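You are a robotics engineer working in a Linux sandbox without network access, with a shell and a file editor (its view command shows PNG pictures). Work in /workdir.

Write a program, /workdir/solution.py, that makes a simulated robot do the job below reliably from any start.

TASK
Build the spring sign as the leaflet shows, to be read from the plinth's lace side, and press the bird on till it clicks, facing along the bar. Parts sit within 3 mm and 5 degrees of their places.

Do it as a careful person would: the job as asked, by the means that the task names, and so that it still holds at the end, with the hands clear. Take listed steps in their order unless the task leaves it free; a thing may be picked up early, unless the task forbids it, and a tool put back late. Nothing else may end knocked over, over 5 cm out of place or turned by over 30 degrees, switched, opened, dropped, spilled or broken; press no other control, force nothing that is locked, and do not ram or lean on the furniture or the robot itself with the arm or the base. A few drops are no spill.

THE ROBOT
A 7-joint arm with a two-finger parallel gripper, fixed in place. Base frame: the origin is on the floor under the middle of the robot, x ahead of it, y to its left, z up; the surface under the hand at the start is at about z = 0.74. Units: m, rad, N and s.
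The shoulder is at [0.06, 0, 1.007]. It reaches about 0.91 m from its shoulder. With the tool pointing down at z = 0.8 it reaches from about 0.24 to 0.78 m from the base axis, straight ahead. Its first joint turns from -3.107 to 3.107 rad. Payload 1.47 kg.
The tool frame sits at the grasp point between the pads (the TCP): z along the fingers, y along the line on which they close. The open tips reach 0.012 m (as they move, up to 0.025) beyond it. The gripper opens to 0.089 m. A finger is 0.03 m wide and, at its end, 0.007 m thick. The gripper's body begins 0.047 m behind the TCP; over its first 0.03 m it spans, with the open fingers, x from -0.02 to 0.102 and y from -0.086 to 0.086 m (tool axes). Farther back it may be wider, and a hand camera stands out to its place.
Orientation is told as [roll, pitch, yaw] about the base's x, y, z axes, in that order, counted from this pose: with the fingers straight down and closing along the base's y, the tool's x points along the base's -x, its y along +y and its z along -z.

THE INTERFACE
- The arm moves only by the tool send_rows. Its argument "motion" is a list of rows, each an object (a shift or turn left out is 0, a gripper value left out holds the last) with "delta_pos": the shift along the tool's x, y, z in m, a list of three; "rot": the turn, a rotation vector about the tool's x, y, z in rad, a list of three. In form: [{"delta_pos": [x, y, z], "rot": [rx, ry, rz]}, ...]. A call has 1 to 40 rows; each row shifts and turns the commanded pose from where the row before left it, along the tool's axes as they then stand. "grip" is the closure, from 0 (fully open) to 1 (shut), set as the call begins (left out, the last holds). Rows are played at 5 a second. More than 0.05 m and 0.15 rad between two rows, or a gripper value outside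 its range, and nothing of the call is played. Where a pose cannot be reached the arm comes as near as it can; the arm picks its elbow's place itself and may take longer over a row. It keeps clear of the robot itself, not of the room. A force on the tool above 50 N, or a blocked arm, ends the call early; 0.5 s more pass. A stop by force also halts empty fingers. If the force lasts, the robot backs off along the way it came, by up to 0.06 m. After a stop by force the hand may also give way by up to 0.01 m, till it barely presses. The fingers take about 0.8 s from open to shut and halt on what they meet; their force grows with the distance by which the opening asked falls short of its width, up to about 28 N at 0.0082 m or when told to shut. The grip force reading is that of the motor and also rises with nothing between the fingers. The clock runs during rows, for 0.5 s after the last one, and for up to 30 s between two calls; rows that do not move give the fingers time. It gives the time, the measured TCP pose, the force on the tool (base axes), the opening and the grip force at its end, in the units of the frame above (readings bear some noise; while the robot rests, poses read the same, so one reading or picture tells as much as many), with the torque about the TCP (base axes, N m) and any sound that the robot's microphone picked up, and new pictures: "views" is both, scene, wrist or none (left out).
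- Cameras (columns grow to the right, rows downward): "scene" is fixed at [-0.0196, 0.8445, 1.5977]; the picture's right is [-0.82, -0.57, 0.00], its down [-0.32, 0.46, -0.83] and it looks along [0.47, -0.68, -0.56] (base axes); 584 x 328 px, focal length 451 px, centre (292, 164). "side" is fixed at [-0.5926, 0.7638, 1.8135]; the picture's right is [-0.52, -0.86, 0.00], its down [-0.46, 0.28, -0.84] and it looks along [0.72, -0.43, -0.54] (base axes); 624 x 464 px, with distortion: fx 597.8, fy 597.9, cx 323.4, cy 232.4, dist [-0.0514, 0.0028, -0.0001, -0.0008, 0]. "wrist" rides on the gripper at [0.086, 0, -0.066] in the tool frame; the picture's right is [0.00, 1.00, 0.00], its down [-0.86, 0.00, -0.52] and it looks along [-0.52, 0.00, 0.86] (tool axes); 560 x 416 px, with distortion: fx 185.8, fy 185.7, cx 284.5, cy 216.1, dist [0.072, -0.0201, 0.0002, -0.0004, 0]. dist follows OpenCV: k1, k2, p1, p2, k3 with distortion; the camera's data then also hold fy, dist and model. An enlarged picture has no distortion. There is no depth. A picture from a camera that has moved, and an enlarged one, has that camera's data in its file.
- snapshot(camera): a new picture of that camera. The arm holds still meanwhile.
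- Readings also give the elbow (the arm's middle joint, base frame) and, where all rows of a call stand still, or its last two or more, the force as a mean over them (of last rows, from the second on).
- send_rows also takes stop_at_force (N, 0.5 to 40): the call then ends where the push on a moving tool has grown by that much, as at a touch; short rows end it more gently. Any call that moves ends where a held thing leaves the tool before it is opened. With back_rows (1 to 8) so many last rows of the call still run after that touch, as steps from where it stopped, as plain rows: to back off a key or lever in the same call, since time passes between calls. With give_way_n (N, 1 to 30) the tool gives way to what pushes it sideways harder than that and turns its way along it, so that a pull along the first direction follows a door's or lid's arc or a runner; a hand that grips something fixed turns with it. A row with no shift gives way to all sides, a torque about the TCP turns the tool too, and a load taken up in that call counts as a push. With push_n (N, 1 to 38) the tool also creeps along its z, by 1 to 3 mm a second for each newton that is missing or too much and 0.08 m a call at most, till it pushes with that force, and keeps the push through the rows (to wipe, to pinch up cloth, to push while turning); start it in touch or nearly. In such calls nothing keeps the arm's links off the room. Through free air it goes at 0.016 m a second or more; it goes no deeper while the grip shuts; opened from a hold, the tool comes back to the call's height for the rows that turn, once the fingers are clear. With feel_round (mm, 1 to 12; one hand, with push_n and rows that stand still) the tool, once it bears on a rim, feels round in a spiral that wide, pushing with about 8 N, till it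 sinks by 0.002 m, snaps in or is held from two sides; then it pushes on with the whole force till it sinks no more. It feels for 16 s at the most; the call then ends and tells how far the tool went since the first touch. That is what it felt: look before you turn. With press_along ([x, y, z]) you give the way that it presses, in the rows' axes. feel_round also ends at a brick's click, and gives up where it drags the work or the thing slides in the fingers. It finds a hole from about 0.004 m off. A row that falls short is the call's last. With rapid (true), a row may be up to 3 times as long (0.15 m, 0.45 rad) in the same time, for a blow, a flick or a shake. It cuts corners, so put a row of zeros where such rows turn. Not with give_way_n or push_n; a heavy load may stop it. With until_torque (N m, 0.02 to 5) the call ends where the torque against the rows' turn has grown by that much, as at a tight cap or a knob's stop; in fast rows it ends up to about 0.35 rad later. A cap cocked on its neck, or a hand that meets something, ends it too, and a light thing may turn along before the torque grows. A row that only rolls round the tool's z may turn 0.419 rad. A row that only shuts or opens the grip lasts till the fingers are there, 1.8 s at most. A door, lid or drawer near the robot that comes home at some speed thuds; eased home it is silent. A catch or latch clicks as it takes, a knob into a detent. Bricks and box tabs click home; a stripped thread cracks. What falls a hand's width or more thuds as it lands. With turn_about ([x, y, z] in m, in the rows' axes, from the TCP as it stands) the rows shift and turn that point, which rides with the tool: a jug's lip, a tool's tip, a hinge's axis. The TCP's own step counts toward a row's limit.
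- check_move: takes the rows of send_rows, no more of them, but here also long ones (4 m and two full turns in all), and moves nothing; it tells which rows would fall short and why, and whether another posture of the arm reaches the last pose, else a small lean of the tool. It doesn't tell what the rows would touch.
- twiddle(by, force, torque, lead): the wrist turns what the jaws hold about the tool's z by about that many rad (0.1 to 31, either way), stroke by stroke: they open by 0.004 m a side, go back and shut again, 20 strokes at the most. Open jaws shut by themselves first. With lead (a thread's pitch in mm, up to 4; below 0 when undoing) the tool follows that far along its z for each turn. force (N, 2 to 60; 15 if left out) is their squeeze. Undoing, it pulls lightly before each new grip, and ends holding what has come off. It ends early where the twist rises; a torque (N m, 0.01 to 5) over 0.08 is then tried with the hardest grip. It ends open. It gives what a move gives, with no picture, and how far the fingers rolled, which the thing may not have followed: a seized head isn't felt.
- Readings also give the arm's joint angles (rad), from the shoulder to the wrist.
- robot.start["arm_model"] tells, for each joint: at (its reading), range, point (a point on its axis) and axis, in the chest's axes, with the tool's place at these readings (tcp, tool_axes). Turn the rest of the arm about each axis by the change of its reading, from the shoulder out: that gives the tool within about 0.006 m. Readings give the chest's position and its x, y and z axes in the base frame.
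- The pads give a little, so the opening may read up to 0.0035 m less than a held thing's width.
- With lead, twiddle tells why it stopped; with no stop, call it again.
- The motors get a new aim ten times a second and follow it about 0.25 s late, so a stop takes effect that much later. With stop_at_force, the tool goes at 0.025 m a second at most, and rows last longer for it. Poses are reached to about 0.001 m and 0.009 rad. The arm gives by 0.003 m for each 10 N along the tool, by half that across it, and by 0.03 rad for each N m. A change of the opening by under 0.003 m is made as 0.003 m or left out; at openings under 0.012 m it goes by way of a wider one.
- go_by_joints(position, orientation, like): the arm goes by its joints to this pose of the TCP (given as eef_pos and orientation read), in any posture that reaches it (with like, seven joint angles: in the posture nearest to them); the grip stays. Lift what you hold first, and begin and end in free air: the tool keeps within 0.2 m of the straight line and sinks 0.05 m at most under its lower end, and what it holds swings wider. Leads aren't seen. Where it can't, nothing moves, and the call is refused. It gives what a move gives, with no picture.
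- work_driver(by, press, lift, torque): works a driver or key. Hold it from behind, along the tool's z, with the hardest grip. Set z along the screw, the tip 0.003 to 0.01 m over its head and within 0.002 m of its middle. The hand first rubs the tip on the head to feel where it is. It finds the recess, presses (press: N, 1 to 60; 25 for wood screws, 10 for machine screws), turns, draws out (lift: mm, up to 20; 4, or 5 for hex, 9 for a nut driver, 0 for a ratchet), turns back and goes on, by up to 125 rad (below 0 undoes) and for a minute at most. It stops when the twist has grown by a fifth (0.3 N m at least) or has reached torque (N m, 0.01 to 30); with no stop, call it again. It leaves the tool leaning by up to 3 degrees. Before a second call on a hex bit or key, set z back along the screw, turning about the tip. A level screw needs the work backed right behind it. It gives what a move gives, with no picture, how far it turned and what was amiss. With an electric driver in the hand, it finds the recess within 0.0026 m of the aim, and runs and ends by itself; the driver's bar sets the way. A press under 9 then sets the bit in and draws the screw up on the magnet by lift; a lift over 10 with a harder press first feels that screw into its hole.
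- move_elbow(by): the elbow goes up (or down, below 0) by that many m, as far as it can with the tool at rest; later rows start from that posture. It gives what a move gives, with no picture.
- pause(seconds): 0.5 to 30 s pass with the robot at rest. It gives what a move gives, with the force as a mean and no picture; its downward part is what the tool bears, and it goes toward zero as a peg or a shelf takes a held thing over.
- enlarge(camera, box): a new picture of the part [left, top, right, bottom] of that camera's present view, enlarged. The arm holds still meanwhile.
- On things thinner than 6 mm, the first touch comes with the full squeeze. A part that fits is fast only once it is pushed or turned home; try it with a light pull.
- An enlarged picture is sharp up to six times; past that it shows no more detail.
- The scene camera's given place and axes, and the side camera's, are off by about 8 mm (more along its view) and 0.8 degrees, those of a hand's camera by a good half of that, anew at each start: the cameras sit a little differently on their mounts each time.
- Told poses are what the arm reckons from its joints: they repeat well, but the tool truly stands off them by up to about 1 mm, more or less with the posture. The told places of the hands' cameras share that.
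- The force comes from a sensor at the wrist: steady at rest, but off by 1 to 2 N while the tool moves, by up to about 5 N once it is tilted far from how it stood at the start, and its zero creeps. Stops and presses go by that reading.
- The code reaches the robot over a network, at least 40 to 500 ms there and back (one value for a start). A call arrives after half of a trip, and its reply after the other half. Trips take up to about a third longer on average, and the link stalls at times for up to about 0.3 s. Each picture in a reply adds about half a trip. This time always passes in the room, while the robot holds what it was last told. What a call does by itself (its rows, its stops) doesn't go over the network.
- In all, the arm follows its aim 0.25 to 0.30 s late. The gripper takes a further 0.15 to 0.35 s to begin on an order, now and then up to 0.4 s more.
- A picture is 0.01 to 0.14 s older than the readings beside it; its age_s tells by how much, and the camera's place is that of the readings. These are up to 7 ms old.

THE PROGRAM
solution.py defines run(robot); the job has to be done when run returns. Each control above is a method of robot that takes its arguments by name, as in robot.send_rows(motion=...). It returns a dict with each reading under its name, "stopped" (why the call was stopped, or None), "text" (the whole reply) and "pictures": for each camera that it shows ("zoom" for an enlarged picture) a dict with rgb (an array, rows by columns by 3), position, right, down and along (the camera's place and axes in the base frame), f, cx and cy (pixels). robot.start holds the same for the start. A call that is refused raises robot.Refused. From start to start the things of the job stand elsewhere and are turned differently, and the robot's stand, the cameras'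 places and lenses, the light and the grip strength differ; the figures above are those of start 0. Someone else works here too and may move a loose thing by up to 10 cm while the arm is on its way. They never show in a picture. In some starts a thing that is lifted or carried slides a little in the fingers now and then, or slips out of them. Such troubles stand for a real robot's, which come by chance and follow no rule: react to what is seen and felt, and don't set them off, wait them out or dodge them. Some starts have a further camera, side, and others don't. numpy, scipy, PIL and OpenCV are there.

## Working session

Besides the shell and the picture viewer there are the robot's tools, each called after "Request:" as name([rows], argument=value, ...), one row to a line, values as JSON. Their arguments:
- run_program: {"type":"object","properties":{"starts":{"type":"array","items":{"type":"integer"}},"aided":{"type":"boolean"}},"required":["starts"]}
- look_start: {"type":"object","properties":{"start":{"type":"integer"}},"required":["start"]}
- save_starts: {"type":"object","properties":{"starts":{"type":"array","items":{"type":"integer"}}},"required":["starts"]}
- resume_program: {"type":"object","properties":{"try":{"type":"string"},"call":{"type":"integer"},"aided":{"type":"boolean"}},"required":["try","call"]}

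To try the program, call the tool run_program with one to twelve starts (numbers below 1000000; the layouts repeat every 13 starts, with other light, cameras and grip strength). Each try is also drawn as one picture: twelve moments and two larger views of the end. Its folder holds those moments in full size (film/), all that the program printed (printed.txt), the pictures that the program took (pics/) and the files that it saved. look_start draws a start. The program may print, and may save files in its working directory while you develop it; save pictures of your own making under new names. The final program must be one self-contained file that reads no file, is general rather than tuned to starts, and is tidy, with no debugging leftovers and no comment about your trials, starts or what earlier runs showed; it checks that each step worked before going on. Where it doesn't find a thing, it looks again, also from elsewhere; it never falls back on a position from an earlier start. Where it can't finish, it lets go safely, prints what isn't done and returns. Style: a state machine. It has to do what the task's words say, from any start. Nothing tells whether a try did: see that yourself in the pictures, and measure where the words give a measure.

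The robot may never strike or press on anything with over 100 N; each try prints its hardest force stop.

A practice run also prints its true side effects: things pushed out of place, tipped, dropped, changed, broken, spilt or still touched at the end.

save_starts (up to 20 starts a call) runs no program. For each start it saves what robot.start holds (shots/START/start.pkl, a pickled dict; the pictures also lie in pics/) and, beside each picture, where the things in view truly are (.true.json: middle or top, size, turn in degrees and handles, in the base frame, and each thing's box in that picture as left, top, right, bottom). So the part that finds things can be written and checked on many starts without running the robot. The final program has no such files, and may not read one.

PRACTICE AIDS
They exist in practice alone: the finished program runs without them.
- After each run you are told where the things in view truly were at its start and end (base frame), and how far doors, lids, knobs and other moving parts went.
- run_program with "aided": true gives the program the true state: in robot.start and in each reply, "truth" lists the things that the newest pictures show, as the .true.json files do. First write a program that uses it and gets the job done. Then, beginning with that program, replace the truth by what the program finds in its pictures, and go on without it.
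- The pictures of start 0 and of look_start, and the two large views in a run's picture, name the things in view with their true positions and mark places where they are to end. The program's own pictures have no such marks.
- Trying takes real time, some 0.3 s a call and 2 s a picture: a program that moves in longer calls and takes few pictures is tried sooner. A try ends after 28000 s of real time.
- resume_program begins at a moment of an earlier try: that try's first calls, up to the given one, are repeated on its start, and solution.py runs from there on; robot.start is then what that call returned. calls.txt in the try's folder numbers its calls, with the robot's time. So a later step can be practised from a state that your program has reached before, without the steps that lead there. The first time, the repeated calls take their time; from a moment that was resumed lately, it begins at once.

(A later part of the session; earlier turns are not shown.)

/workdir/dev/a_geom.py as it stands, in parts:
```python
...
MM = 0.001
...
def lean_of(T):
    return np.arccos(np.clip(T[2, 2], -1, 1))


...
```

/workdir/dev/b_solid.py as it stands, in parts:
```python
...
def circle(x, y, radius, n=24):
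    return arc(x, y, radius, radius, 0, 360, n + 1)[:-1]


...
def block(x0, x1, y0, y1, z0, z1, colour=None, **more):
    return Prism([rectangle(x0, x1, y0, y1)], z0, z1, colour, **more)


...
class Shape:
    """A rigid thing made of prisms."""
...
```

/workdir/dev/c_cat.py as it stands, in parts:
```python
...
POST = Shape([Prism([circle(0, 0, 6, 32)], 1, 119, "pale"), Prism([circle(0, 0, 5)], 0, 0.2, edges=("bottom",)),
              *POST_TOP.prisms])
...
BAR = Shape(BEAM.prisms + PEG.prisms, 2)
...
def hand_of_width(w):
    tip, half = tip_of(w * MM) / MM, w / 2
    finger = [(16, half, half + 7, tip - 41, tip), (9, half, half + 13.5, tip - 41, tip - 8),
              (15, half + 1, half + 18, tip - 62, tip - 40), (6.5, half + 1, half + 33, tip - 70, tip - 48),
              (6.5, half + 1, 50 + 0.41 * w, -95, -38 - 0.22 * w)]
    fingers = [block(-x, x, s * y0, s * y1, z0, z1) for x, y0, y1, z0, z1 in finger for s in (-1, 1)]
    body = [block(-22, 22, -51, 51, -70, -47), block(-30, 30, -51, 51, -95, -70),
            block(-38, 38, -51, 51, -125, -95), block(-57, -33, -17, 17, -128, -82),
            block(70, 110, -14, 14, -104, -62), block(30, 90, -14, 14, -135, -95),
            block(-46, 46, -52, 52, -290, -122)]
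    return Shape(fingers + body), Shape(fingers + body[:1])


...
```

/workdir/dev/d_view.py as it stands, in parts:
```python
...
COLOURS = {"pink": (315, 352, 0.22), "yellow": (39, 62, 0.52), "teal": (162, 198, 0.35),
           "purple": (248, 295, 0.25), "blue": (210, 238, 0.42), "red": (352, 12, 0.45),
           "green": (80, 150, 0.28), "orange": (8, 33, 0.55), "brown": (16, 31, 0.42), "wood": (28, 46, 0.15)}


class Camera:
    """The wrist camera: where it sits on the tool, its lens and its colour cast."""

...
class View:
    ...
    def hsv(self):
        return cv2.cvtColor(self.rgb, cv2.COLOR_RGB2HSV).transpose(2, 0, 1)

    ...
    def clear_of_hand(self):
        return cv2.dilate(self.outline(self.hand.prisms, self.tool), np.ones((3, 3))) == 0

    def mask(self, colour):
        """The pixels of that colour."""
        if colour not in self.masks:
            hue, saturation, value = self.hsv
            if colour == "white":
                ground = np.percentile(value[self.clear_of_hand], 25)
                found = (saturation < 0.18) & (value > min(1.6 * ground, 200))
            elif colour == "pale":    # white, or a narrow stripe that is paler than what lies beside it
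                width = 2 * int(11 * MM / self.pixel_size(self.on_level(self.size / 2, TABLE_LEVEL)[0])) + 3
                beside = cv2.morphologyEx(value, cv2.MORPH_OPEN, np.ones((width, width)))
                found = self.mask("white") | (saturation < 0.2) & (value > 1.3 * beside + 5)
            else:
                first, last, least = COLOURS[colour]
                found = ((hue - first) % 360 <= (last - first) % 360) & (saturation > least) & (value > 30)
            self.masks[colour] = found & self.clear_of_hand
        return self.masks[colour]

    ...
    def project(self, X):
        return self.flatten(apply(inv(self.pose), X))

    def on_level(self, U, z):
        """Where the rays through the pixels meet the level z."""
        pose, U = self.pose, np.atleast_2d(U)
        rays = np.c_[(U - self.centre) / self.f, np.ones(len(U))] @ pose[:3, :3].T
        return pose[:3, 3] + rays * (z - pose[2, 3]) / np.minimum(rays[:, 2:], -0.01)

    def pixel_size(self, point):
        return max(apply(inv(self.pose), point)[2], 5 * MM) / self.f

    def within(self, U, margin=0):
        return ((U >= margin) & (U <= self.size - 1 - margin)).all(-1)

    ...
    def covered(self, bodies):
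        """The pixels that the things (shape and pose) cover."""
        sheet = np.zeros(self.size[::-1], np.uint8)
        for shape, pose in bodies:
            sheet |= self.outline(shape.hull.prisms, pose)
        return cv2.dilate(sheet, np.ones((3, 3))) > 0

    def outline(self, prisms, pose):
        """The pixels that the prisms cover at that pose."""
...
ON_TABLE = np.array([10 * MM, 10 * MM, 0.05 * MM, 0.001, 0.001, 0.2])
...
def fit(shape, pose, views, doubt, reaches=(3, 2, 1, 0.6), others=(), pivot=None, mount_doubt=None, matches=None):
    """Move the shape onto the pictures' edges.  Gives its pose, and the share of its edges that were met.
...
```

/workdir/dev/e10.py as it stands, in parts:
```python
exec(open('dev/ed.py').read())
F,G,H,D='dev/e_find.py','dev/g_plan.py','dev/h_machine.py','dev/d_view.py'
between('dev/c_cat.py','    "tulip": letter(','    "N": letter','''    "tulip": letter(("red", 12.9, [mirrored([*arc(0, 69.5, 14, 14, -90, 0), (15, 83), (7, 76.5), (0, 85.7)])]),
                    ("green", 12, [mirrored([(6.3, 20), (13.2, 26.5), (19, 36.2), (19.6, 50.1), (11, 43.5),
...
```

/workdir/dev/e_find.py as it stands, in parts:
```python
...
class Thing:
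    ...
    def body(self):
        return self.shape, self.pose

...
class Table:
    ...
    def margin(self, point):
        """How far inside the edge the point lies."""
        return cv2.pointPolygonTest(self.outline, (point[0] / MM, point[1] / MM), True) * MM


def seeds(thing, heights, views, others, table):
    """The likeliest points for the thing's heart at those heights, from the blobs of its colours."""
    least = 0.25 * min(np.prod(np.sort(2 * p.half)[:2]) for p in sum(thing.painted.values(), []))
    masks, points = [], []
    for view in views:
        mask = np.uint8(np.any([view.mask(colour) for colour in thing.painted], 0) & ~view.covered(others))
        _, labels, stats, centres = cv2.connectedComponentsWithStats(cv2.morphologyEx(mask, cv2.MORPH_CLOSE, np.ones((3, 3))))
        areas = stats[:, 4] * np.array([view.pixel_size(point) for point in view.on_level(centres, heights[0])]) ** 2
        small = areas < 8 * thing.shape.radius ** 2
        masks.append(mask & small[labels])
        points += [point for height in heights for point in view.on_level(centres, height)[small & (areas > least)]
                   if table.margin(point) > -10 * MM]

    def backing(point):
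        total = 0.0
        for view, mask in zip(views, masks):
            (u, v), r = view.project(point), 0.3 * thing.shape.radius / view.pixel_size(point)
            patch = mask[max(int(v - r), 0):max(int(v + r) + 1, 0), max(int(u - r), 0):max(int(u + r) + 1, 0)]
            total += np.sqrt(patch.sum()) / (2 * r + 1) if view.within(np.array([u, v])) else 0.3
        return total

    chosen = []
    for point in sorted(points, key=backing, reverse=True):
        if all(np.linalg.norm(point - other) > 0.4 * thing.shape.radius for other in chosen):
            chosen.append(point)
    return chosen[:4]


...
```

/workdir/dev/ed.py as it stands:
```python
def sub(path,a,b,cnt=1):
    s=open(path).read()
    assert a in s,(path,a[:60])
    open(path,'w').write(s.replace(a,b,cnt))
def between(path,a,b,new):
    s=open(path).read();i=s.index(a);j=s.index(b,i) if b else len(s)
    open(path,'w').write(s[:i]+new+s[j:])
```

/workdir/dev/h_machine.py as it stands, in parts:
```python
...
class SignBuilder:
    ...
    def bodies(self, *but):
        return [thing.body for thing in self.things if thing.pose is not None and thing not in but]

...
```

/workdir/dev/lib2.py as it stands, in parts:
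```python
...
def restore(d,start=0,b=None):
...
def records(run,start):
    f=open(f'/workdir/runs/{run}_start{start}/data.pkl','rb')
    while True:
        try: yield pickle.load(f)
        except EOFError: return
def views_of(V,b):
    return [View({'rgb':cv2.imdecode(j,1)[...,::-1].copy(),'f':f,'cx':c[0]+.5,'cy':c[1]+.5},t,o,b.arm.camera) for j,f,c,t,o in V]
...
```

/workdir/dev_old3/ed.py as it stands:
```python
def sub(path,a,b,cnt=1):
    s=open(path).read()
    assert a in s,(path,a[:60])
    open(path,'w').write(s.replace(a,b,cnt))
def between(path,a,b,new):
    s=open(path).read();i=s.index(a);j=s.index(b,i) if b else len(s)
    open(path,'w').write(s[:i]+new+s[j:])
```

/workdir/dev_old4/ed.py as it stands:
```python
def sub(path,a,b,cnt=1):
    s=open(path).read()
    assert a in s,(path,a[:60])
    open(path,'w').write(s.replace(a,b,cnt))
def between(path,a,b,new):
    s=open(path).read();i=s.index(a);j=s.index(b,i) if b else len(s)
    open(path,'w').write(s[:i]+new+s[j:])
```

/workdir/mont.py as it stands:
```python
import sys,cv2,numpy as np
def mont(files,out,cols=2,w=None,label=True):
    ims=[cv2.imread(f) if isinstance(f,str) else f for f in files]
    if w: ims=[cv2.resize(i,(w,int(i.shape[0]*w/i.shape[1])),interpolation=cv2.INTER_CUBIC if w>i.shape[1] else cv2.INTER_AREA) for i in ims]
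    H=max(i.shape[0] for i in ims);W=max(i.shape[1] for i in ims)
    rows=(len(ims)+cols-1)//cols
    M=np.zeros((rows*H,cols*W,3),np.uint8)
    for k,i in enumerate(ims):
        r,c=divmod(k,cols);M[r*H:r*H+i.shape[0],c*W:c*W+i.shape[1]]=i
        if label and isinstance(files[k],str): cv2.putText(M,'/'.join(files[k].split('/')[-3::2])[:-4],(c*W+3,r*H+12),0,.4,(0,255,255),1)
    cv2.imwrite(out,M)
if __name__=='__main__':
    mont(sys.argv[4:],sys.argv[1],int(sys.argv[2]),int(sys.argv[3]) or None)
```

```bash
cd /workdir && ls runs | tr '\n' ' ' | cut -c1-2500; cat > dev/t35.py <<'E'
# colour statistics inside the outlines of parts in close views
exec(open('/workdir/dev/lib2.py').read())
import os
out=[]
for dname in sorted(glob.glob('/workdir/runs/0*_start*')):
    run,start=os.path.basename(dname).split('_start')
    if int(run)<14 or not os.path.exists(dname+'/data.pkl'): continue
    try:
      for kind,call,V,x,d in records(run,int(start)):
        if kind not in('locate','hover') or x is None: continue
        b=restore(d);views=views_of(V,b);p=b.part
        if p.shape in(POST,BAR): continue
        pose,sup=fit(p.shape,x,views,ON_TABLE,others=b.bodies(p))
        if sup<.75: continue
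        for v in views:
            for c,pr in p.painted.items():
                m=cv2.erode(v.outline(pr,pose),np.ones((5,5)))>0;m&=v.clear_of_hand&~v.covered(b.bodies(p))
                if m.sum()<200: continue
                px=v.hsv[:,m].T;px=px[np.random.choice(len(px),200)]
                out.append((run,start,call,p.name,c,lean_of(pose),v.mask(c)[m].mean(),px))
    except Exception as e: print(dname,e)
pickle.dump(out,open('/tmp/cols.pkl','wb'))
for c in COLOURS:
    L=sorted([o for o in out if o[4]==c],key=lambda o:o[6])
    print(c,len(L))
    for o in L[:7]: print('  ',o[:4],'lean %.1f cover %.2f'%o[5:7],np.median(o[7],0))
E
time python3 dev/t35.py
```

```text
002_start1 003_start0 004_start0 005_start0 006_start0 007_start0 008_start1 008_start10 008_start11 008_start12 008_start2 008_start3 008_start4 008_start5 008_start6 008_start7 008_start8 008_start9 009_start3 010_start3 011_start3 012_start3 012_start8 013_start3 014_start3 015_start1 015_start8 016_start1 016_start3 016_start8 017_start1 018_start0 018_start10 018_start2 018_start4 018_start5 018_start7 019_start27 019_start28 019_start29 019_start30 019_start31 019_start32 019_start33 019_start34 019_start35 019_start36 019_start37 019_start38 020_start40 020_start41 020_start42 020_start43 020_start44 020_start45 020_start46 020_start47 021_start40 021_start41 021_start42 021_start43 021_start44 021_start45 021_start46 021_start47 022_start45 023_start47 024_start47 025_start47 
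pink 161
   ('022', '45', 123, 'S') lean 0.0 cover 0.45 [311.53   0.27 240.05]
   ('021', '45', 51, 'S') lean 0.0 cover 0.50 [316.07   0.23 240.09]
   ('019', '30', 75, 'S') lean 0.0 cover 0.73 [322.47   0.32 226.58]
   ('022', '45', 123, 'S') lean 0.0 cover 0.73 [326.76   0.36 239.44]
   ('019', '30', 73, 'S') lean 0.0 cover 0.87 [336.7    0.49 221.56]
   ('021', '45', 121, 'S') lean 1.6 cover 0.93 [336.02   0.49 218.68]
   ('021', '45', 268, 'S') lean 1.6 cover 0.94 [336.68   0.49 211.78]
yellow 109
   ('025', '47', 156, 'P') lean 1.6 cover 0.14 [ 64.62   0.38 245.54]
   ('025', '47', 199, 'P') lean 1.6 cover 0.15 [ 61.35   0.43 233.92]
   ('025', '47', 156, 'P') lean 1.6 cover 0.15 [ 60.75   0.46 249.02]
   ('025', '47', 199, 'P') lean 1.6 cover 0.15 [ 59.04   0.46 227.55]
   ('025', '47', 185, 'P') lean 1.6 cover 0.15 [ 61.89   0.43 249.93]
   ('025', '47', 185, 'P') lean 1.6 cover 0.16 [ 59.19   0.47 230.05]
   ('019', '30', 99, 'P') lean 0.0 cover 0.45 [ 63.21   0.58 234.1 ]
teal 87
   ('019', '27', 120, 'R') lean 1.6 cover 0.90 [180.44   0.73 202.22]
   ('019', '27', 122, 'R') lean 1.6 cover 0.98 [181.16   0.7  162.27]
   ('019', '27', 142, 'R') lean 1.6 cover 0.99 [180.92   0.72 185.78]
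   ('018', '5', 88, 'R') lean 0.0 cover 0.99 [178.32   0.65 143.55]
   ('021', '46', 109, 'R') lean 0.0 cover 1.00 [179.96   0.66 111.05]
   ('021', '46', 107, 'R') lean 0.0 cover 1.00 [183.79   0.72 151.5 ]
   ('019', '31', 85, 'R') lean 0.0 cover 1.00 [178.65   0.66 113.36]
purple 84
   ('021', '41', 264, 'N') lean 0.0 cover 0.99 [264.44   0.46 135.95]
   ('018', '10', 140, 'N') lean 0.0 cover 0.99 [266.45   0.47 109.36]
   ('021', '40', 149, 'N') lean 0.0 cover 1.00 [265.13   0.43 130.35]
   ('018', '2', 224, 'N') lean 0.0 cover 1.00 [262.58   0.47 196.54]
   ('018', '10', 140, 'N') lean 0.0 cover 1.00 [265.34   0.47 125.69]
   ('019', '27', 220, 'N') lean 0.0 cover 1.00 [264.77   0.43 137.8 ]
   ('019', '34', 290, 'N') lean 0.0 cover 1.00 [259.74   0.5  198.73]
blue 86
   ('021', '40', 199, 'G') lean 0.0 cover 0.92 [221.12   0.59 167.23]
   ('019', '27', 273, 'G') lean 0.0 cover 0.95 [220.56   0.59 164.54]
   ('019', '33', 314, 'G') lean 0.0 cover 0.98 [221.32   0.6  125.37]
   ('019', '29', 164, 'G') lean 0.0 cover 0.99 [219.88   0.61 186.78]
   ('018', '5', 177, 'G') lean 0.0 cover 0.99 [220.06   0.57 204.61]
   ('018', '5', 196, 'G') lean 0.0 cover 1.00 [220.6    0.61 182.96]
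   ('021', '44', 225, 'G') lean 0.0 cover 1.00 [220.2    0.58 184.73]
red 71
   ('019', '28', 164, 'tulip') lean 0.0 cover 0.92 [  2.33   0.72 147.89]
   ('019', '37', 134, 'tulip') lean 0.0 cover 0.99 [  1.84   0.7  157.74]
   ('019', '34', 264, 'tulip') lean 0.0 cover 0.99 [  1.45   0.67 164.86]
   ('019', '34', 264, 'tulip') lean 0.0 cover 0.99 [  2.13   0.7  155.33]
   ('018', '2', 175, 'tulip') lean 0.0 cover 0.99 [  2.28   0.67 165.35]
   ('019', '29', 109, 'tulip') lean 0.0 cover 0.99 [  1.95   0.72 171.18]
   ('019', '32', 134, 'tulip') lean 0.0 cover 0.99 [  2.37   0.69 198.26]
green 70
   ('021', '44', 170, 'tulip') lean 0.2 cover 0.00 [  1.14   0.71 170.26]
   ('019', '34', 264, 'tulip') lean 0.0 cover 0.24 [  2.45   0.69 141.92]
   ('019', '37', 134, 'tulip') lean 0.0 cover 0.46 [  2.86   0.65 134.7 ]
   ('021', '41', 240, 'tulip') lean 0.0 cover 0.46 [  3.32   0.65 155.78]
   ('019', '31', 111, 'tulip') lean 0.0 cover 0.46 [  3.65   0.65 145.02]
   ('019', '32', 136, 'tulip') lean 0.0 cover 0.46 [  3.24   0.65 150.37]
   ('019', '30', 157, 'tulip') lean 0.0 cover 0.47 [  8.88   0.62 157.72]
orange 123
   ('019', '36', 298, 'bird') lean 1.7 cover 0.39 [ 25.15   0.53 222.85]
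   ('019', '38', 335, 'bird') lean 1.7 cover 0.69 [ 25.37   0.72 230.85]
   ('019', '31', 360, 'bird') lean 0.0 cover 0.72 [ 22.04   0.78 182.05]
   ('019', '34', 506, 'bird') lean 0.0 cover 0.72 [ 22.13   0.78 197.88]
   ('021', '42', 370, 'bird') lean 0.0 cover 0.73 [ 21.52   0.78 184.89]
   ('016', '3', 176, 'bird') lean 0.0 cover 0.73 [ 22.08   0.78 178.25]
   ('021', '41', 559, 'bird') lean 0.0 cover 0.78 [ 21.9    0.76 191.32]
brown 0
wood 0
real	0m21.379s
user	0m21.086s
sys	0m0.633s
```

```bash
cd /workdir && cat > /tmp/e.py <<'E'
exec(open('dev/ed.py').read())
sub('dev/d_view.py','''"wood": (28, 46, 0.15)}
''','''"wood": (28, 46, 0.15)}
# The same for pixels so bright that a channel is nearly full.
GLARING = {"pink": (298, 352, 0.14), "yellow": (52, 76, 0.26), "purple": (248, 297, 0.16), "blue": (200, 238, 0.3),
           "red": (352, 14, 0.32), "orange": (8, 36, 0.42)}
''')
sub('dev/d_view.py','''                first, last, least = COLOURS[colour]
                found = ((hue - first) % 360 <= (last - first) % 360) & (saturation > least) & (value > 30)
''','''                found = np.zeros(hue.shape, bool)
                for ranges, brightness in ((COLOURS, 30), (GLARING, 210)):
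                    first, last, least = ranges.get(colour, COLOURS[colour])
                    found |= ((hue - first) % 360 <= (last - first) % 360) & (saturation > least) & (value > brightness)
''')
E
python3 /tmp/e.py && python3 dev/t35.py | grep -A4 -E '^(pink|yellow|orange)'; for s in 41 42 43; do echo == $s; ./nt 021 $s 'inject|trouble|planned|aside' 170; done
```

```text
pink 161
   ('022', '45', 123, 'S') lean 0.0 cover 0.68 [312.25   0.27 240.01]
   ('021', '45', 51, 'S') lean 0.0 cover 0.69 [313.3    0.22 240.16]
   ('021', '45', 121, 'S') lean 1.6 cover 0.93 [336.34   0.49 213.77]
   ('021', '45', 268, 'S') lean 1.6 cover 0.94 [336.24   0.49 211.44]
--
yellow 109
   ('019', '34', 132, 'P') lean 1.6 cover 0.74 [ 43.     0.79 174.62]
   ('023', '47', 164, 'P') lean 1.6 cover 0.85 [ 47.99   0.62 244.17]
   ('023', '47', 162, 'P') lean 1.6 cover 0.91 [ 51.94   0.6  246.88]
   ('021', '47', 222, 'P') lean 1.6 cover 0.91 [ 44.68   0.76 224.37]
--
orange 123
   ('019', '36', 298, 'bird') lean 1.7 cover 0.68 [ 25.2    0.51 224.61]
   ('019', '38', 335, 'bird') lean 1.7 cover 0.70 [ 25.56   0.72 227.62]
   ('019', '38', 333, 'bird') lean 1.7 cover 0.80 [ 25.45   0.76 234.21]
   ('019', '27', 527, 'bird') lean 1.7 cover 0.84 [ 24.57   0.79 247.37]
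== 41
117 c29 planned bar: w22 final False cost 1.6 tilt 0>0 end (750.1 94.1 740.4 | 0 0 -79.2)
142 c53 planned S: w12 final True cost 0 tilt 0>0 end (649.3 158.3 756.6 | 0 0 -79.0)
150 c63 inject S: 11 19 (651.7 17.0 931.0 | -164.5 72.3 -0.5)
151 c66 trouble S: CARRY injected: the held thing left the tool at (651.6 45.9 929.4 | 160.7 -80.7 -0.2) from (657.2 -208.0 855.1 | 179.6 5.0 0) w 0
242 c90 planned S: w12 final True cost 0 tilt 0>0 end (649.4 158.2 756.7 | 0 0 -79.0)
267 c120 planned P: w12 final True cost 0 tilt 0>0 end (658.3 110.3 756.0 | 0 0 -79.1)
289 c147 planned R: w12 final True cost 0 tilt 0>0 end (667.8 63.5 755.9 | 0 0 -79.0)
320 c181 planned tulip: w12 final True cost 0 tilt 0>0 end (677.1 16.8 756.5 | 0 0 -78.9)
339 c193 inject tulip: 30 43 (628.3 52.4 928.8 | -178.8 18.0 0.1)
340 c196 trouble tulip: CARRY injected: the held thing left the tool at (632.0 49.6 927.8 | 177.5 -28.6 0.4) from (495.3 151.7 853.6 | -15.8 -179.2 0.2) w 0
390 c214 planned tulip: w44 final False cost 6.3 tilt 28>65 end (520.0 20.0 740.4 | 0 0 -30.0)
418 c238 planned tulip: w12 final True cost 0 tilt 0>0 end (677.2 16.4 756.6 | 0 -0.1 -79.0)
486 c264 planned N: w12 final False cost 3.4 tilt 30>29 end (600.0 -320.0 740.4 | 0 0 30.0)
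504 c291 planned N: w12 final True cost 0 tilt 0>0 end (686.3 -31.0 756.6 | 0.1 -0.1 -78.9)
531 c321 planned G: w12 final True cost 0 tilt 0>0 end (695.2 -77.7 756.5 | 0.1 -0.1 -78.9)
557 c350 planned left post: w12 final True cost 0.2 tilt 0>0 end (643.9 194.8 755.5 | 0 0 -79.1)
565 c363 inject left post: 1 16 (540.2 377.6 934.9 | 67.0 166.9 -0.3)
567 c366 trouble left post: CARRY injected: the held thing left the tool at (540.1 378.3 959.7 | -67.2 -167.0 0.2) from (539.7 377.8 910.3 | 67.0 166.9 -0.3) w 0
596 c390 planned left post: w12 final True cost 0.2 tilt 0>0 end (642.4 194.4 756.0 | 0 -0.1 -79.1)
624 c424 planned right post: w12 final True cost 0.2 tilt 0>0 end (702.3 -113.0 755.9 | 0.1 0 -79.1)
632 c436 inject right post: 5 24 (585.8 313.0 1010.1 | -166.1 69.3 0.2)
634 c439 trouble right post: CARRY injected: the held thing left the tool at (592.9 285.4 1008.6 | -164.4 72.0 -0.3) from (577.3 341.6 909.1 | -167.3 65.7 0.1) w 0
689 c458 planned right post: w12 final True cost 2.4 tilt 49>40 end (702.6 -113.9 756.5 | -0.1 -0.1 71.1)
747 c499 planned bar: w22 final True cost 0.1 tilt 0>0 end (672.7 40.6 862.8 | 0.1 -0.1 -79.1)
790 c534 planned bird: w55 final False cost 6.1 tilt 34>65 end (543.3 -140.0 740.4 | 0 0 0)
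808 c557 planned bird: w12 final True cost 0 tilt 0>0 end (674.5 40.8 898.4 | 0.1 -0.1 -79.0)
== 42
103 c27 planned S: w12 final True cost 0.3 tilt 0>0 end (614.7 123.0 756.1 | 0 0 -78.9)
131 c57 planned P: w12 final True cost 0 tilt 0>0 end (623.7 76.0 755.9 | 0 -0.1 -79.0)
152 c89 planned R: w12 final True cost 0.4 tilt 0>0 end (633.3 28.9 756.1 | 0 -0.1 -79.0)
178 c114 planned tulip: w12 final True cost 0.3 tilt 0>0 end (642.7 -18.6 756.3 | -0.1 0 101.0)
222 c146 planned N: w12 final True cost 0 tilt 0>0 end (651.8 -65.5 755.9 | 0 -0.1 -79.0)
241 c170 planned G: w12 final True cost 0 tilt 0>0 end (661.1 -112.6 755.7 | 0 0 -79.2)
244 c173 trouble G: APPROACH the bar isn't where it was at (466.3 137.2 863.4 | -46.4 -173.7 0.1) from (498.7 113.2 911.6 | 113.9 -139.4 0) w 88.8
271 c190 planned G: w12 final True cost 0 tilt 0>0 end (661.1 -112.4 756.0 | 0 0 -78.9)
294 c217 planned left post: w12 final True cost 0.4 tilt 15>15 end (608.5 159.3 755.7 | -0.1 0 115.9)
311 c247 planned right post: w12 final True cost 0.4 tilt 14>15 end (668.8 -148.5 756.1 | 0 0 -78.8)
339 c279 planned bar: w22 final True cost 0.1 tilt 0>0 end (638.1 5.1 862.2 | 0 -0.1 -79.0)
358 c291 inject bar: 1 11 (753.9 28.2 843.6 | -114.1 -139.0 0.6)
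359 c294 trouble bar: CARRY injected: the held thing left the tool at (754.4 28.0 874.6 | 114.2 139.0 -0.1) from (756.1 28.3 821.4 | 114.2 139.1 -0.2) w 0
382 c312 planned bar: w22 final True cost 0.1 tilt 0>0 end (637.5 5.2 862.0 | 0 0 -79.0)
432 c347 planned bird: w55 final False cost 4.6 tilt 59>40 end (463.3 -200.0 740.0 | 0 0 0)
446 c368 planned bird: w12 final True cost 0 tilt 0>0 end (638.4 5.7 898.3 | 0 0 -79.1)
497 c428 planned tulip: none
== 43
131 c27 planned bar: w22 final False cost 0.9 tilt 0>0 end (720.0 114.4 740.7 | 0 0 106.7)
156 c52 planned S: w42 final False cost 4.1 tilt 15>14 end (520.0 -120.0 740.7 | 0 0 -150.0)
169 c72 planned S: w12 final True cost 0 tilt 0>0 end (613.8 193.3 757.1 | 0 0 -78.9)
191 c102 planned P: w12 final True cost 0 tilt 0>0 end (623.7 145.7 756.7 | 0 0 -79.0)
218 c128 planned R: w12 final True cost 0 tilt 0>0 end (632.6 98.3 756.6 | 0.1 0 -79.0)
243 c154 planned tulip: w12 final True cost 0 tilt 0>0 end (641.9 51.1 756.5 | 0 -0.1 100.8)
287 c181 planned N: w12 final True cost 0 tilt 0>0 end (651.1 4.4 756.5 | 0 -0.1 -79.0)
316 c216 planned G: w12 final True cost 0.1 tilt 0>0 end (659.4 -41.1 757.6 | 0.1 -0.1 -78.9)
344 c248 planned left post: w12 final True cost 0.2 tilt 0>0 end (608.2 229.1 756.2 | 0.1 0.1 -79.1)
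352 c261 inject left post: 5 12 (589.7 300.6 985.3 | -139.9 -113.1 0.2)
353 c264 trouble left post: CARRY injected: the held thing left the tool at (594.9 283.1 985.6 | -133.9 -119.3 -0.3) from (580.4 336.7 910.4 | -150.4 -98.2 0.2) w 0
924 c575 planned left post: w12 final True cost 0.2 tilt 0>0 end (606.4 229.4 757.9 | -0.3 -0.7 101.0)
948 c607 planned right post: w12 final True cost 0.2 tilt 0>0 end (668.4 -78.7 756.1 | 0.6 -0.3 -78.8)
976 c643 planned bar: w22 final True cost 0 tilt 0>0 end (636.6 74.7 862.9 | 0.4 -0.3 -79.0)
1067 c689 planned bird: w55 final False cost 4.8 tilt 34>65 end (638.4 -237.2 740.7 | 0 0 120.0)
1085 c715 planned bird: w12 final True cost 0 tilt 0>0 end (636.7 74.7 899.0 | 0.4 -0.3 -79.0)
```

```bash
cd /workdir && ./nt 021 42 '.' 200 | tail -32; echo; ./nt 021 43 '.' 170 | awk '{c=substr($2,2)+0; if(c>255&&c<600)print}' | head -70; cat runs/021_start43/printed.txt | head -30
```

```text
490 c424 verified tulip: sup 0.81 off (-0.1 -0.6 3.1 | -0.2 -0.5 -0.1)
495 c428 base tulip: 0.73 (1.8 0.3 0 | 0 0 0.4)
497 c428 verified tulip: sup 0.74 off (-3.7 0 -0.5 | -0.2 0 -0.1) #88 #89
497 c428 planned tulip: none
504 c438 base tulip: 0.86 (-3.3 -1.0 -0.1 | 0 0 -0.2)
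516 c449 base tulip: 0.81 (0 0.1 0 | 0 0 0)
541 c461 base tulip: 0.81 (-0.7 0.3 0.3 | 0 0 0)
569 c473 base tulip: 0.75 (0.2 -0.2 -0.1 | 0 0 0.1)
601 c484 base tulip: 0.82 (-0.1 0 0.1 | 0 0 -0.1)
622 c496 base tulip: 0.86 (-0.2 0.2 -0.2 | 0 0 0)
648 c508 base tulip: 0.80 (0.2 -0.1 0.1 | 0 0 0.1)
681 c519 base tulip: 0.80 (0.5 0.1 -0.2 | 0 0 -0.1)
703 c531 base tulip: 0.81 (-0.3 -0.2 0 | 0 0 0.1)
711 c542 base tulip: 0.82 (0.1 0 0 | 0 0 0)
732 c554 base tulip: 0.83 (-0.3 0.1 0 | 0 0 0)
755 c566 base tulip: 0.82 (0.2 -0.1 0.2 | 0 0 0)
785 c570 base tulip: 0.80 (-0.1 0.7 -0.1 | 0 0 0.1)
788 c570 verified tulip: sup 0.75 off (-0.1 0 -0.5 | -0.1 -0.1 0) #90 #91
791 c574 base : 0.86 (0.7 -0.4 0.1 | 0 0 -0.2)
791 c574 verified S: sup 0.92 off (-2.0 1.0 -2.5 | -1.3 -1.7 -1.2)
791 c574 verified P: sup 0.88 off (-1.3 -0.2 -1.8 | -1.3 -1.5 -0.3)
793 c574 verified R: sup 0.85 off (-2.7 1.7 -6.6 | -3.3 -4.7 -0.2)
799 c578 base R: 0.73 (1.0 -1.7 1.1 | 0 0.1 0.1)
799 c578 verified R: sup 0.95 off (-1.8 1.2 -1.3 | -0.3 -0.1 0.2) #92 #93
801 c582 base : 0.81 (-1.1 1.4 -0.9 | 0 0 -0.1)
801 c582 verified S: sup 0.88 off (-2.7 1.7 -4.0 | -1.8 -1.4 -0.1)
802 c582 verified P: sup 0.81 off (0.3 -0.3 -0.1 | -0.8 -0.9 -0.5)
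802 c582 verified R: sup 0.83 off (0.3 -0.1 0.6 | -0.5 -0.2 0.1)
802 c582 verified tulip: sup 0.92 off (-0.6 0.4 -0.7 | -0.7 -0.2 0.1)
802 c582 verified N: sup 0.86 off (0.1 0.6 -0.1 | -0.7 0.4 1.5)
803 c582 verified G: sup 0.92 off (0.1 0.9 -1.7 | -0.7 -0.5 -0.8)
803 c582 verified bird: sup 0.90 off (-0.5 1.6 -0.5 | -0.4 -0.6 0.1)

348 c257 closed left post: w 11.8 err (0.1 0.7 0 | 0.3 0 -0.1) F [ 0.9  0.2 -0.3] q [ 0.3  0.6  0.4  1.5 -0.2  1.1 -0.4]
351 c260 hold left post: sup 0.91 w 11.8 d (0.7 0.1 -0.9 | -0.1 -0.4 0) #56
352 c261 inject left post: 5 12 (589.7 300.6 985.3 | -139.9 -113.1 0.2)
353 c264 trouble left post: CARRY injected: the held thing left the tool at (594.9 283.1 985.6 | -133.9 -119.3 -0.3) from (580.4 336.7 910.4 | -150.4 -98.2 0.2) w 0
361 c279 base left post: 0.82 (-0.8 -1.6 0.7 | 0 0 0.1)
382 c290 base left post: 0.81 (0.6 0.2 0.3 | 0 0 0)
407 c302 base left post: 0.80 (0 0.1 0 | 0 0 -0.1)
431 c313 base left post: 0.80 (-0.3 -0.3 0.1 | 0 0 0.1)
458 c325 base left post: 0.82 (0.1 0.3 0.2 | 0 0 0)
482 c337 base left post: 0.81 (-0.1 0 -0.3 | 0 0 0)
506 c348 base left post: 0.86 (0.1 -0.1 0.2 | 0 0 0.1)
526 c352 located left post: lead 0.00 None #57 #58
533 c363 base left post: 0.83 (0.1 0.3 0 | 0 0 -0.1)
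552 c375 base left post: 0.81 (-0.5 -0.3 -0.2 | 0 0 0)
572 c387 base left post: 0.80 (0.2 0 0 | 0 0 0.1)
599 c399 base left post: 0.79 (0 0.2 -0.1 | 0 0 -0.1)
619 c410 base left post: 0.82 (-0.1 -0.3 0 | 0 0 0.1)
641 c422 base left post: 0.82 (0.4 0.5 0.1 | 0 0 -0.1)
665 c434 base left post: 0.84 (-0.2 -0.1 -0.1 | 0 0 0)
691 c445 base left post: 0.82 (-0.2 -0.2 0 | 0 0 0.1)
716 c458 base left post: 0.81 (0.2 0.5 -0.1 | 0 0 -0.1)
736 c470 base left post: 0.80 (0.2 -0.5 0.2 | 0 0 0)
751 c482 base left post: 0.80 (-0.1 0.2 0 | 0 0 0)
777 c494 base left post: 0.80 (-0.1 0.3 0 | 0 0 0)
799 c505 base left post: 0.81 (0 -0.7 0 | 0 0 0.1)
822 c517 base left post: 0.81 (0.1 0.5 0 | 0 0 0)
839 c529 base left post: 0.83 (-0.4 -0.3 0.1 | 0 0 0)
864 c541 base left post: 0.77 (0.4 0.3 -0.2 | 0 0 0)
886 c554 base left post: 0.81 (-0.1 0 0.2 | 0 0 0)
903 c566 base left post: 0.81 (-0.2 -0.1 0 | 0 0 0.1)
920 c573 unwound left post: [-0.  -0.7  0.   2.6 -0.   0.6  0. ]
922 c575 located left post: lead 0.29 (595.9 279.0 740.7 | 0.1 0 -20.4) #59 #60
924 c575 planned left post: w12 final True cost 0.2 tilt 0>0 end (606.4 229.4 757.9 | -0.3 -0.7 101.0)
926 c579 hover left post: sup 0.86 like 0.79 d (-1.0 0.3 0.4 | -0.1 0 0.5) #61
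928 c584 closed left post: w 11.5 err (-0.1 -0.1 0.6 | 0.3 0 0.1) F [ 1.6  0.6 -0.6] q [ 0.1  0.6  0.4  1.6 -0.3  1.  -2.1]
930 c587 hold left post: sup 0.96 w 11.5 d (0.5 -0.2 -0.7 | -0.1 -0.3 0) #62
935 c591 hold left post: sup 0.92 w 11.5 d (-0.3 -0.2 0.2 | -0.1 0.1 0) #63
935 c591 base left post: 0.99 (1.0 0.7 -0.5 | 0 -0.1 -0.2)
937 c595 lined left post: off (0.3 0.5 0.2 | 0 -0.2 -0.2)
938 c596 sunk left post: off (0.2 0 -0.6 | 0 -0.1 -0.2) F [1.6 0.4 0.4] touch9  
Trouble while trying to bring the part over where it is to go: injected: the held thing left the tool
The sign is built.
```

```bash
cd /workdir && cat dev/t29.py; python3 dev/t29.py 021 43 'left post' 279 8
```

```text
exec(open('dev/lib2.py').read())
run,st,name,first,count=sys.argv[1],int(sys.argv[2]),sys.argv[3],int(sys.argv[4]),int(sys.argv[5])
files=[];n=0
for kind,call,V,prior,d in records(run,st):
    if kind not in('stock','locate') or call<first: continue
    b=restore(d,st);p=[t for t in b.things if t.name==name][0]
    if kind=='locate' and b.part is not p: continue
    if st==33: b.leaflet.pose=frame((.8044,.0615,.7426),rot((0,0,-83.2*DEG)))
    views=views_of(V,b);t=time.time();p.pose=None
    r=search(p,views,b.bodies(),b.table)
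    print(call,kind,'%.0fs'%(time.time()-t),*['\n   %.2f %.2f %s up %s'%(s,u,six(q),q[2,:3]) for s,q,u in r[:3]])
    if r:
        vs=sorted(views,key=lambda v:np.linalg.norm(v.project(apply(r[0][1],p.shape.middle))-v.size/2))[:2]
        for k,v in enumerate(vs):
            f=f'/tmp/t29_{n}_{k}.jpg';cv2.imwrite(f,draw(v,[(p.shape,r[0][1])]));files.append(f)
    n+=1
    if n>=count: break
import subprocess;subprocess.run(['python3','mont.py','v/a.jpg','4' if len(files)>4 else '2','450' if len(files)>4 else '560']+files)
279 stock 3s 
   0.55 0.83 (594.5 278.8 861.5 | -167.8 -63.9 0.1) up [ 0.   -0.01 -1.  ] 
   0.55 0.83 (594.5 278.8 861.5 | -73.5 -164.0 -0.4) up [ 0.01  0.   -1.  ] 
   0.55 0.83 (594.6 279.7 741.3 | 0.3 -0.5 69.4) up [0.01 0.   1.  ]
290 stock 2s 
   0.17 0.28 (1035.6 -111.8 845.4 | 85.2 -25.5 31.8) up [0.6  0.8  0.04] 
   0.17 0.27 (1042.8 -231.6 850.6 | -90.0 -23.0 -16.9) up [ 0.43 -0.9  -0.04] 
   0.11 0.17 (1079.2 -110.9 805.3 | 65.2 36.0 -95.4) up [-0.9   0.11  0.43]
302 stock 2s 
   0.13 0.27 (194.8 313.4 746.7 | -75.3 65.2 75.3) up [-1.  0.  0.] 
   0.13 0.27 (177.7 432.2 746.7 | 63.2 73.0 -63.2) up [-1. -0. -0.] 
   0.12 0.27 (1098.7 -211.1 740.7 | -0.0 -0.0 93.4) up [ 0. -0.  1.]
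313 stock 1s 
   0.64 0.88 (594.6 278.8 740.7 | 0.1 0.0 112.2) up [0. 0. 1.] 
   0.64 0.88 (594.6 278.8 740.7 | -0.1 0.0 -157.8) up [ 0. -0.  1.] 
   0.64 0.88 (594.6 278.8 740.7 | 0.0 0.1 -22.8) up [-0. -0.  1.]
325 stock 2s 
   0.08 0.14 (1096.4 -144.4 822.6 | 67.6 63.3 -75.4) up [-0.99 -0.01  0.1 ] 
   0.08 0.14 (1088.0 -263.3 834.8 | -70.2 75.9 63.8) up [-0.99  0.01 -0.1 ] 
   0.08 0.13 (1063.8 -244.7 856.3 | -45.9 114.4 42.2) up [-0.86  0.2  -0.47]
337 stock 2s 
   0.59 0.79 (594.8 279.3 740.7 | 0.0 0.0 18.8) up [-0.  0.  1.] 
   0.59 0.79 (594.8 279.3 740.7 | -0.0 0.1 -116.2) up [-0. -0.  1.] 
   0.59 0.79 (594.8 279.3 740.7 | 0.0 0.1 -71.2) up [-0. -0.  1.]
348 stock 2s 
   0.17 0.29 (1105.3 -224.3 778.5 | -71.5 70.7 91.2) up [-0.97  0.23  0.06] 
   0.17 0.28 (1075.6 -108.3 786.2 | 87.2 34.3 -11.2) up [-0.48  0.88 -0.06] 
   0.17 0.28 (1089.0 -224.2 794.2 | -47.9 109.1 88.2) up [-0.74  0.64 -0.2 ]
352 locate 1s 
   0.09 0.24 (449.5 624.4 862.6 | 69.5 138.9 42.4) up [-0.06  0.58 -0.81] 
   0.07 0.25 (504.0 658.3 769.7 | -19.1 -27.2 158.5) up [-0.17 -0.36  0.92] 
   0.07 0.25 (504.0 658.3 769.7 | 19.2 -13.5 -18.2) up [0.17 0.36 0.92]
```

```bash
cd /workdir && cat > dev/t36.py <<'E'
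exec(open('dev/lib2.py').read())
run,st,name,first=sys.argv[1],int(sys.argv[2]),sys.argv[3],int(sys.argv[4])
for kind,call,V,prior,d in records(run,st):
    if kind not in('stock','locate') or call<first: continue
    b=restore(d,st);p=[t for t in b.things if t.name==name][0]
    views=views_of(V,b);p.pose=None;files=[];others=b.bodies()
    S=[s for h in (.006,.06) for s in seeds(p,[b.level+h],views,others,b.table)]
    print(np.array(S))
    for k,v in enumerate(views):
        im=v.raw[...,::-1].copy();m=np.any([v.mask(c) for c in p.painted],0)&~v.covered(others)
        im[m]=(255,0,255)
        for s in S: cv2.circle(im,tuple(np.int32(v.project(s).clip(-999,999))),7,(0,255,0),2)
        O=np.c_[b.table.outline[:,0]*MM,np.full(len(b.table.outline),b.level)]
        cv2.polylines(im,[np.int32(v.project(O).clip(-3000,3000))],True,(0,0,255),1)
        files.append(f'/tmp/t36_{k}.jpg');cv2.imwrite(files[-1],im)
    import subprocess;subprocess.run(['python3','mont.py','v/a.jpg','3','520']+files);break
E
python3 dev/t36.py 021 43 'left post' 290
```

```text
[[ 0.6   0.3   0.75]
 [ 0.19  0.39  0.75]
 [ 0.17  0.49  0.75]
 [ 0.17  0.57  0.75]
 [ 1.09 -0.18  0.8 ]
 [ 0.87  0.69  0.8 ]
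 [ 0.36  0.61  0.8 ]
 [ 0.23  0.37  0.8 ]]
```

View /workdir/v/a.jpg

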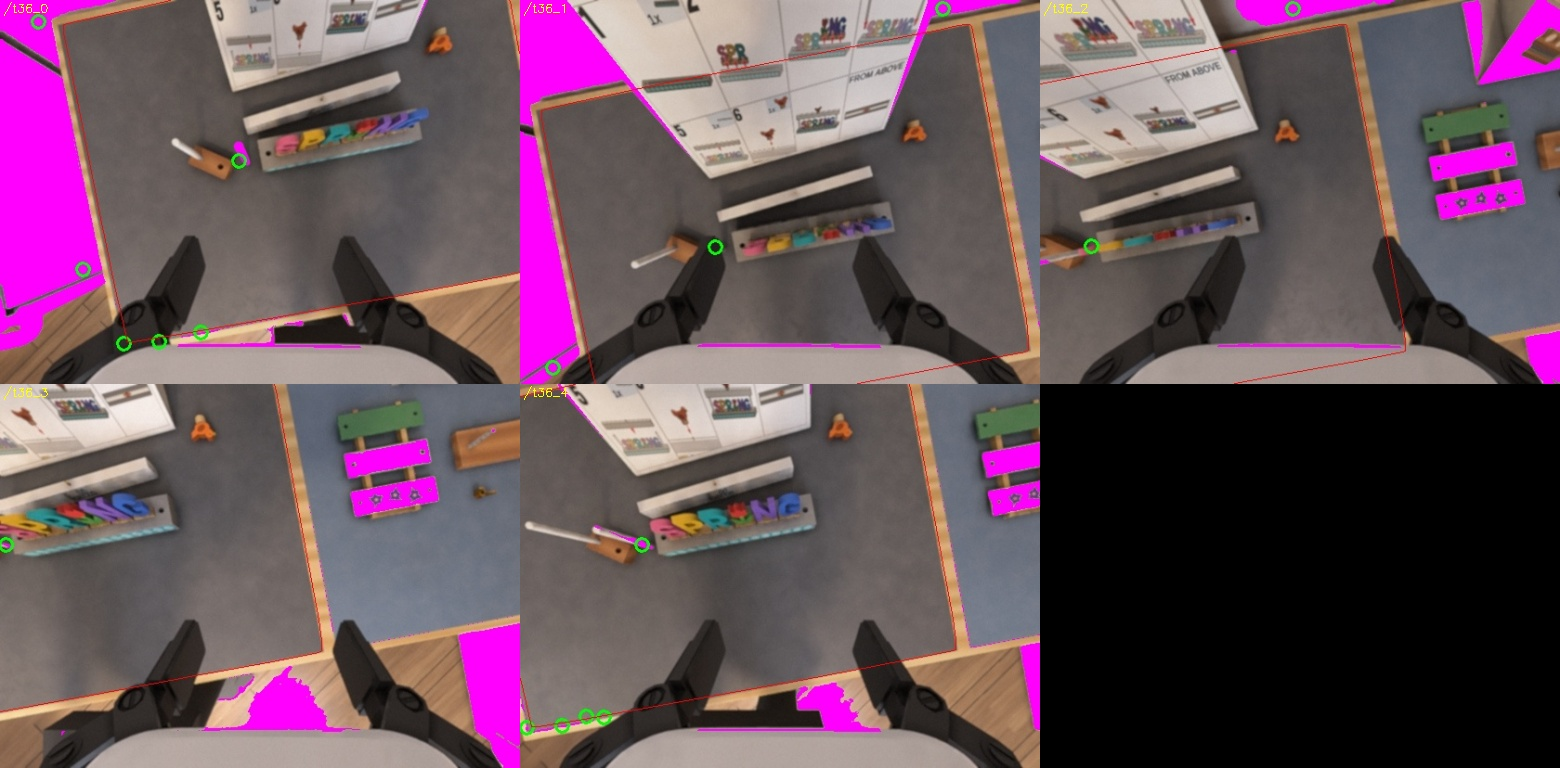

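```bash
cd /workdir && cat dev/t27.py; cat > /tmp/e.py <<'E'
exec(open('dev/ed.py').read())
sub('dev/c_cat.py','Shape(fingers + body[:1])','Shape(fingers + [block(-24, 24, -53, 53, -70, -46)])')
between('dev/e_find.py','        small = areas < 8','    chosen = []','''        on_table = np.array([table.margin(point) > -10 * MM for point in view.on_level(centres, table.level)])
        likely = on_table & (areas < 8 * thing.shape.radius ** 2)
        masks.append(mask & likely[labels])
        points += [point for height in heights for point in view.on_level(centres, height)[likely & (areas > least)]
                   if table.margin(point) > 0 and np.hypot(*point[:2]) < 1.05]

    def backing(point):
        total = 0.0
        for view, mask in zip(views, masks):
            (u, v), r = view.project(point), 0.3 * thing.shape.radius / view.pixel_size(point)
            patch = mask[max(int(v - r), 0):max(int(v + r) + 1, 0), max(int(u - r), 0):max(int(u + r) + 1, 0)]
            in_sight = view.within(np.array([u, v])) and view.clear_of_hand[int(v), int(u)]
            total += np.sqrt(patch.sum()) / (2 * r + 1) if in_sight else 0.2
        return total

''')
E
python3 /tmp/e.py; sed -n '/^def seeds/,/^def windows_at/p' dev/e_find.py; python3 dev/t29.py 021 43 'left post' 279 8 | grep -A1 -E 'stock|locate' | grep -v '^--' | paste - -
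```

```text
exec(open('dev/lib2.py').read())
_s=search;log=[];_g=guesses_tumbled;T=[0]
def guesses_tumbled(*a):
    T[0]=1;return _g(*a)
def search(*a):
    t=time.time();T[0]=0;r=_s(*a)
    log.append('%s %.2f/%.2f%s'%(a[0].name[:4],*((r[0][0],r[0][2]) if r else (0,0)),(' T%ds lean%d'%(time.time()-t,lean_of(r[0][1])/DEG if r else -1))*T[0]));return r
run=sys.argv[1];kinds=sys.argv[2].split(',')
for st in map(int,sys.argv[3:]):
    out={'stock':[],'locate':[]};n=0
    for kind,call,V,prior,d in records(run,st):
        if kind not in kinds: continue
        b=restore(d,st);views=views_of(V,b);log.clear()
        if kind=='locate': b.find(b.part,views)
        elif n<1:
            b.views=views;b.held=None;b.take_stock();n+=1
        out[kind]+=log
    for k in kinds: print(st,k,', '.join(out[k]),flush=True)
def seeds(thing, heights, views, others, table):
    """The likeliest points for the thing's heart at those heights, from the blobs of its colours."""
    least = 0.25 * min(np.prod(np.sort(2 * p.half)[:2]) for p in sum(thing.painted.values(), []))
    masks, points = [], []
    for view in views:
        mask = np.uint8(np.any([view.mask(colour) for colour in thing.painted], 0) & ~view.covered(others))
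        _, labels, stats, centres = cv2.connectedComponentsWithStats(cv2.morphologyEx(mask, cv2.MORPH_CLOSE, np.ones((3, 3))))
        areas = stats[:, 4] * np.array([view.pixel_size(point) for point in view.on_level(centres, heights[0])]) ** 2
        on_table = np.array([table.margin(point) > -10 * MM for point in view.on_level(centres, table.level)])
        likely = on_table & (areas < 8 * thing.shape.radius ** 2)
        masks.append(mask & likely[labels])
        points += [point for height in heights for point in view.on_level(centres, height)[likely & (areas > least)]
                   if table.margin(point) > 0 and np.hypot(*point[:2]) < 1.05]

    def backing(point):
        total = 0.0
        for view, mask in zip(views, masks):
            (u, v), r = view.project(point), 0.3 * thing.shape.radius / view.pixel_size(point)
            patch = mask[max(int(v - r), 0):max(int(v + r) + 1, 0), max(int(u - r), 0):max(int(u + r) + 1, 0)]
            in_sight = view.within(np.array([u, v])) and view.clear_of_hand[int(v), int(u)]
            total += np.sqrt(patch.sum()) / (2 * r + 1) if in_sight else 0.2
        return total

    chosen = []
    for point in sorted(points, key=backing, reverse=True):
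        if all(np.linalg.norm(point - other) > 0.4 * thing.shape.radius for other in chosen):
            chosen.append(point)
    return chosen[:4]


def windows_at(thing, point, views, others):
279 stock 3s 	   0.55 0.83 (594.5 278.8 861.5 | -167.8 -63.9 0.1) up [ 0.   -0.01 -1.  ] 
290 stock 2s 	   0.48 0.77 (595.5 280.3 740.7 | 0.1 0.0 -12.5) up [-0.  0.  1.] 
302 stock 1s 	   0.56 0.85 (594.6 278.8 740.7 | -0.0 0.1 -107.9) up [ 0. -0.  1.] 
313 stock 1s 	   0.62 0.85 (594.7 279.0 740.7 | -0.0 0.1 -173.4) up [ 0. -0.  1.] 
325 stock 3s 	   0.05 0.28 (606.9 233.9 780.0 | -98.1 -7.0 15.1) up [-0.1  -0.98 -0.14] 
337 stock 3s 	   0.59 0.79 (594.8 279.3 740.7 | 0.0 0.0 18.8) up [-0.  0.  1.] 
348 stock 2s 	   0.18 0.52 (597.5 286.7 782.4 | 16.6 -17.8 54.2) up [0.38 0.11 0.92] 
352 locate 0s	
```

```bash
cd /workdir && (python3 dev/t27.py 019 stock 27 28 29 30 31 32 > /tmp/a1.txt & python3 dev/t27.py 019 stock 33 34 35 36 37 38 > /tmp/a2.txt; wait; cat /tmp/a1.txt /tmp/a2.txt)
```

```text
27 stock leaf 0.66/0.76, bar 0.78/0.94, post 0.49/0.81, S 0.67/0.81, P 0.75/0.87, R 0.69/0.83, tuli 0.51/0.85, N 0.77/0.89, G 0.66/0.82, bird 0.74/0.95
28 stock leaf 0.61/0.72, bar 0.60/0.92, post 0.55/0.82, S 0.72/0.87, P 0.70/0.85, R 0.74/0.85, tuli 0.52/0.86, N 0.74/0.87, G 0.60/0.86, bird 0.73/0.89
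29 stock leaf 0.58/0.71, bar 0.74/0.91, post 0.55/0.80, S 0.69/0.82, P 0.66/0.83, R 0.79/0.89, tuli 0.47/0.78 T6s lean0, N 0.74/0.85, G 0.72/0.87, bird 0.68/0.83
30 stock leaf 0.62/0.75, bar 0.64/0.95, post 0.56/0.82, S 0.78/0.90, P 0.75/0.91, R 0.71/0.86, tuli 0.42/0.77 T7s lean0, N 0.76/0.86, G 0.71/0.86, bird 0.76/0.90
31 stock leaf 0.62/0.72, bar 0.69/0.95, post 0.56/0.78, S 0.65/0.84, P 0.75/0.86, R 0.69/0.82, tuli 0.48/0.81, N 0.75/0.88, G 0.63/0.79 T5s lean0, bird 0.63/0.84
32 stock leaf 0.68/0.79, bar 0.67/0.90, post 0.57/0.81, S 0.64/0.77 T7s lean0, P 0.58/0.77 T5s lean0, R 0.74/0.87, tuli 0.43/0.78 T8s lean0, N 0.65/0.79 T4s lean0, G 0.67/0.82, bird 0.72/0.89
33 stock leaf 0.62/0.74, bar 0.64/0.90, post 0.63/0.82, S 0.75/0.90, P 0.66/0.85, R 0.75/0.87, tuli 0.53/0.85, N 0.74/0.87, G 0.63/0.82, bird 0.72/0.90
34 stock leaf 0.60/0.74, bar 0.73/0.93, post 0.62/0.87, S 0.83/0.93, P 0.82/0.92, R 0.73/0.84, tuli 0.46/0.84, N 0.72/0.83, G 0.69/0.86, bird 0.64/0.81Traceback (most recent call last):
  File "/workdir/dev/t27.py", line 11, in <module>
    for kind,call,V,prior,d in records(run,st):
                               ~~~~~~~^^^^^^^^
  File "<string>", line 27, in records
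FileNotFoundError: [Errno 2] No such file or directory: '/workdir/runs/019_start35/data.pkl'
```

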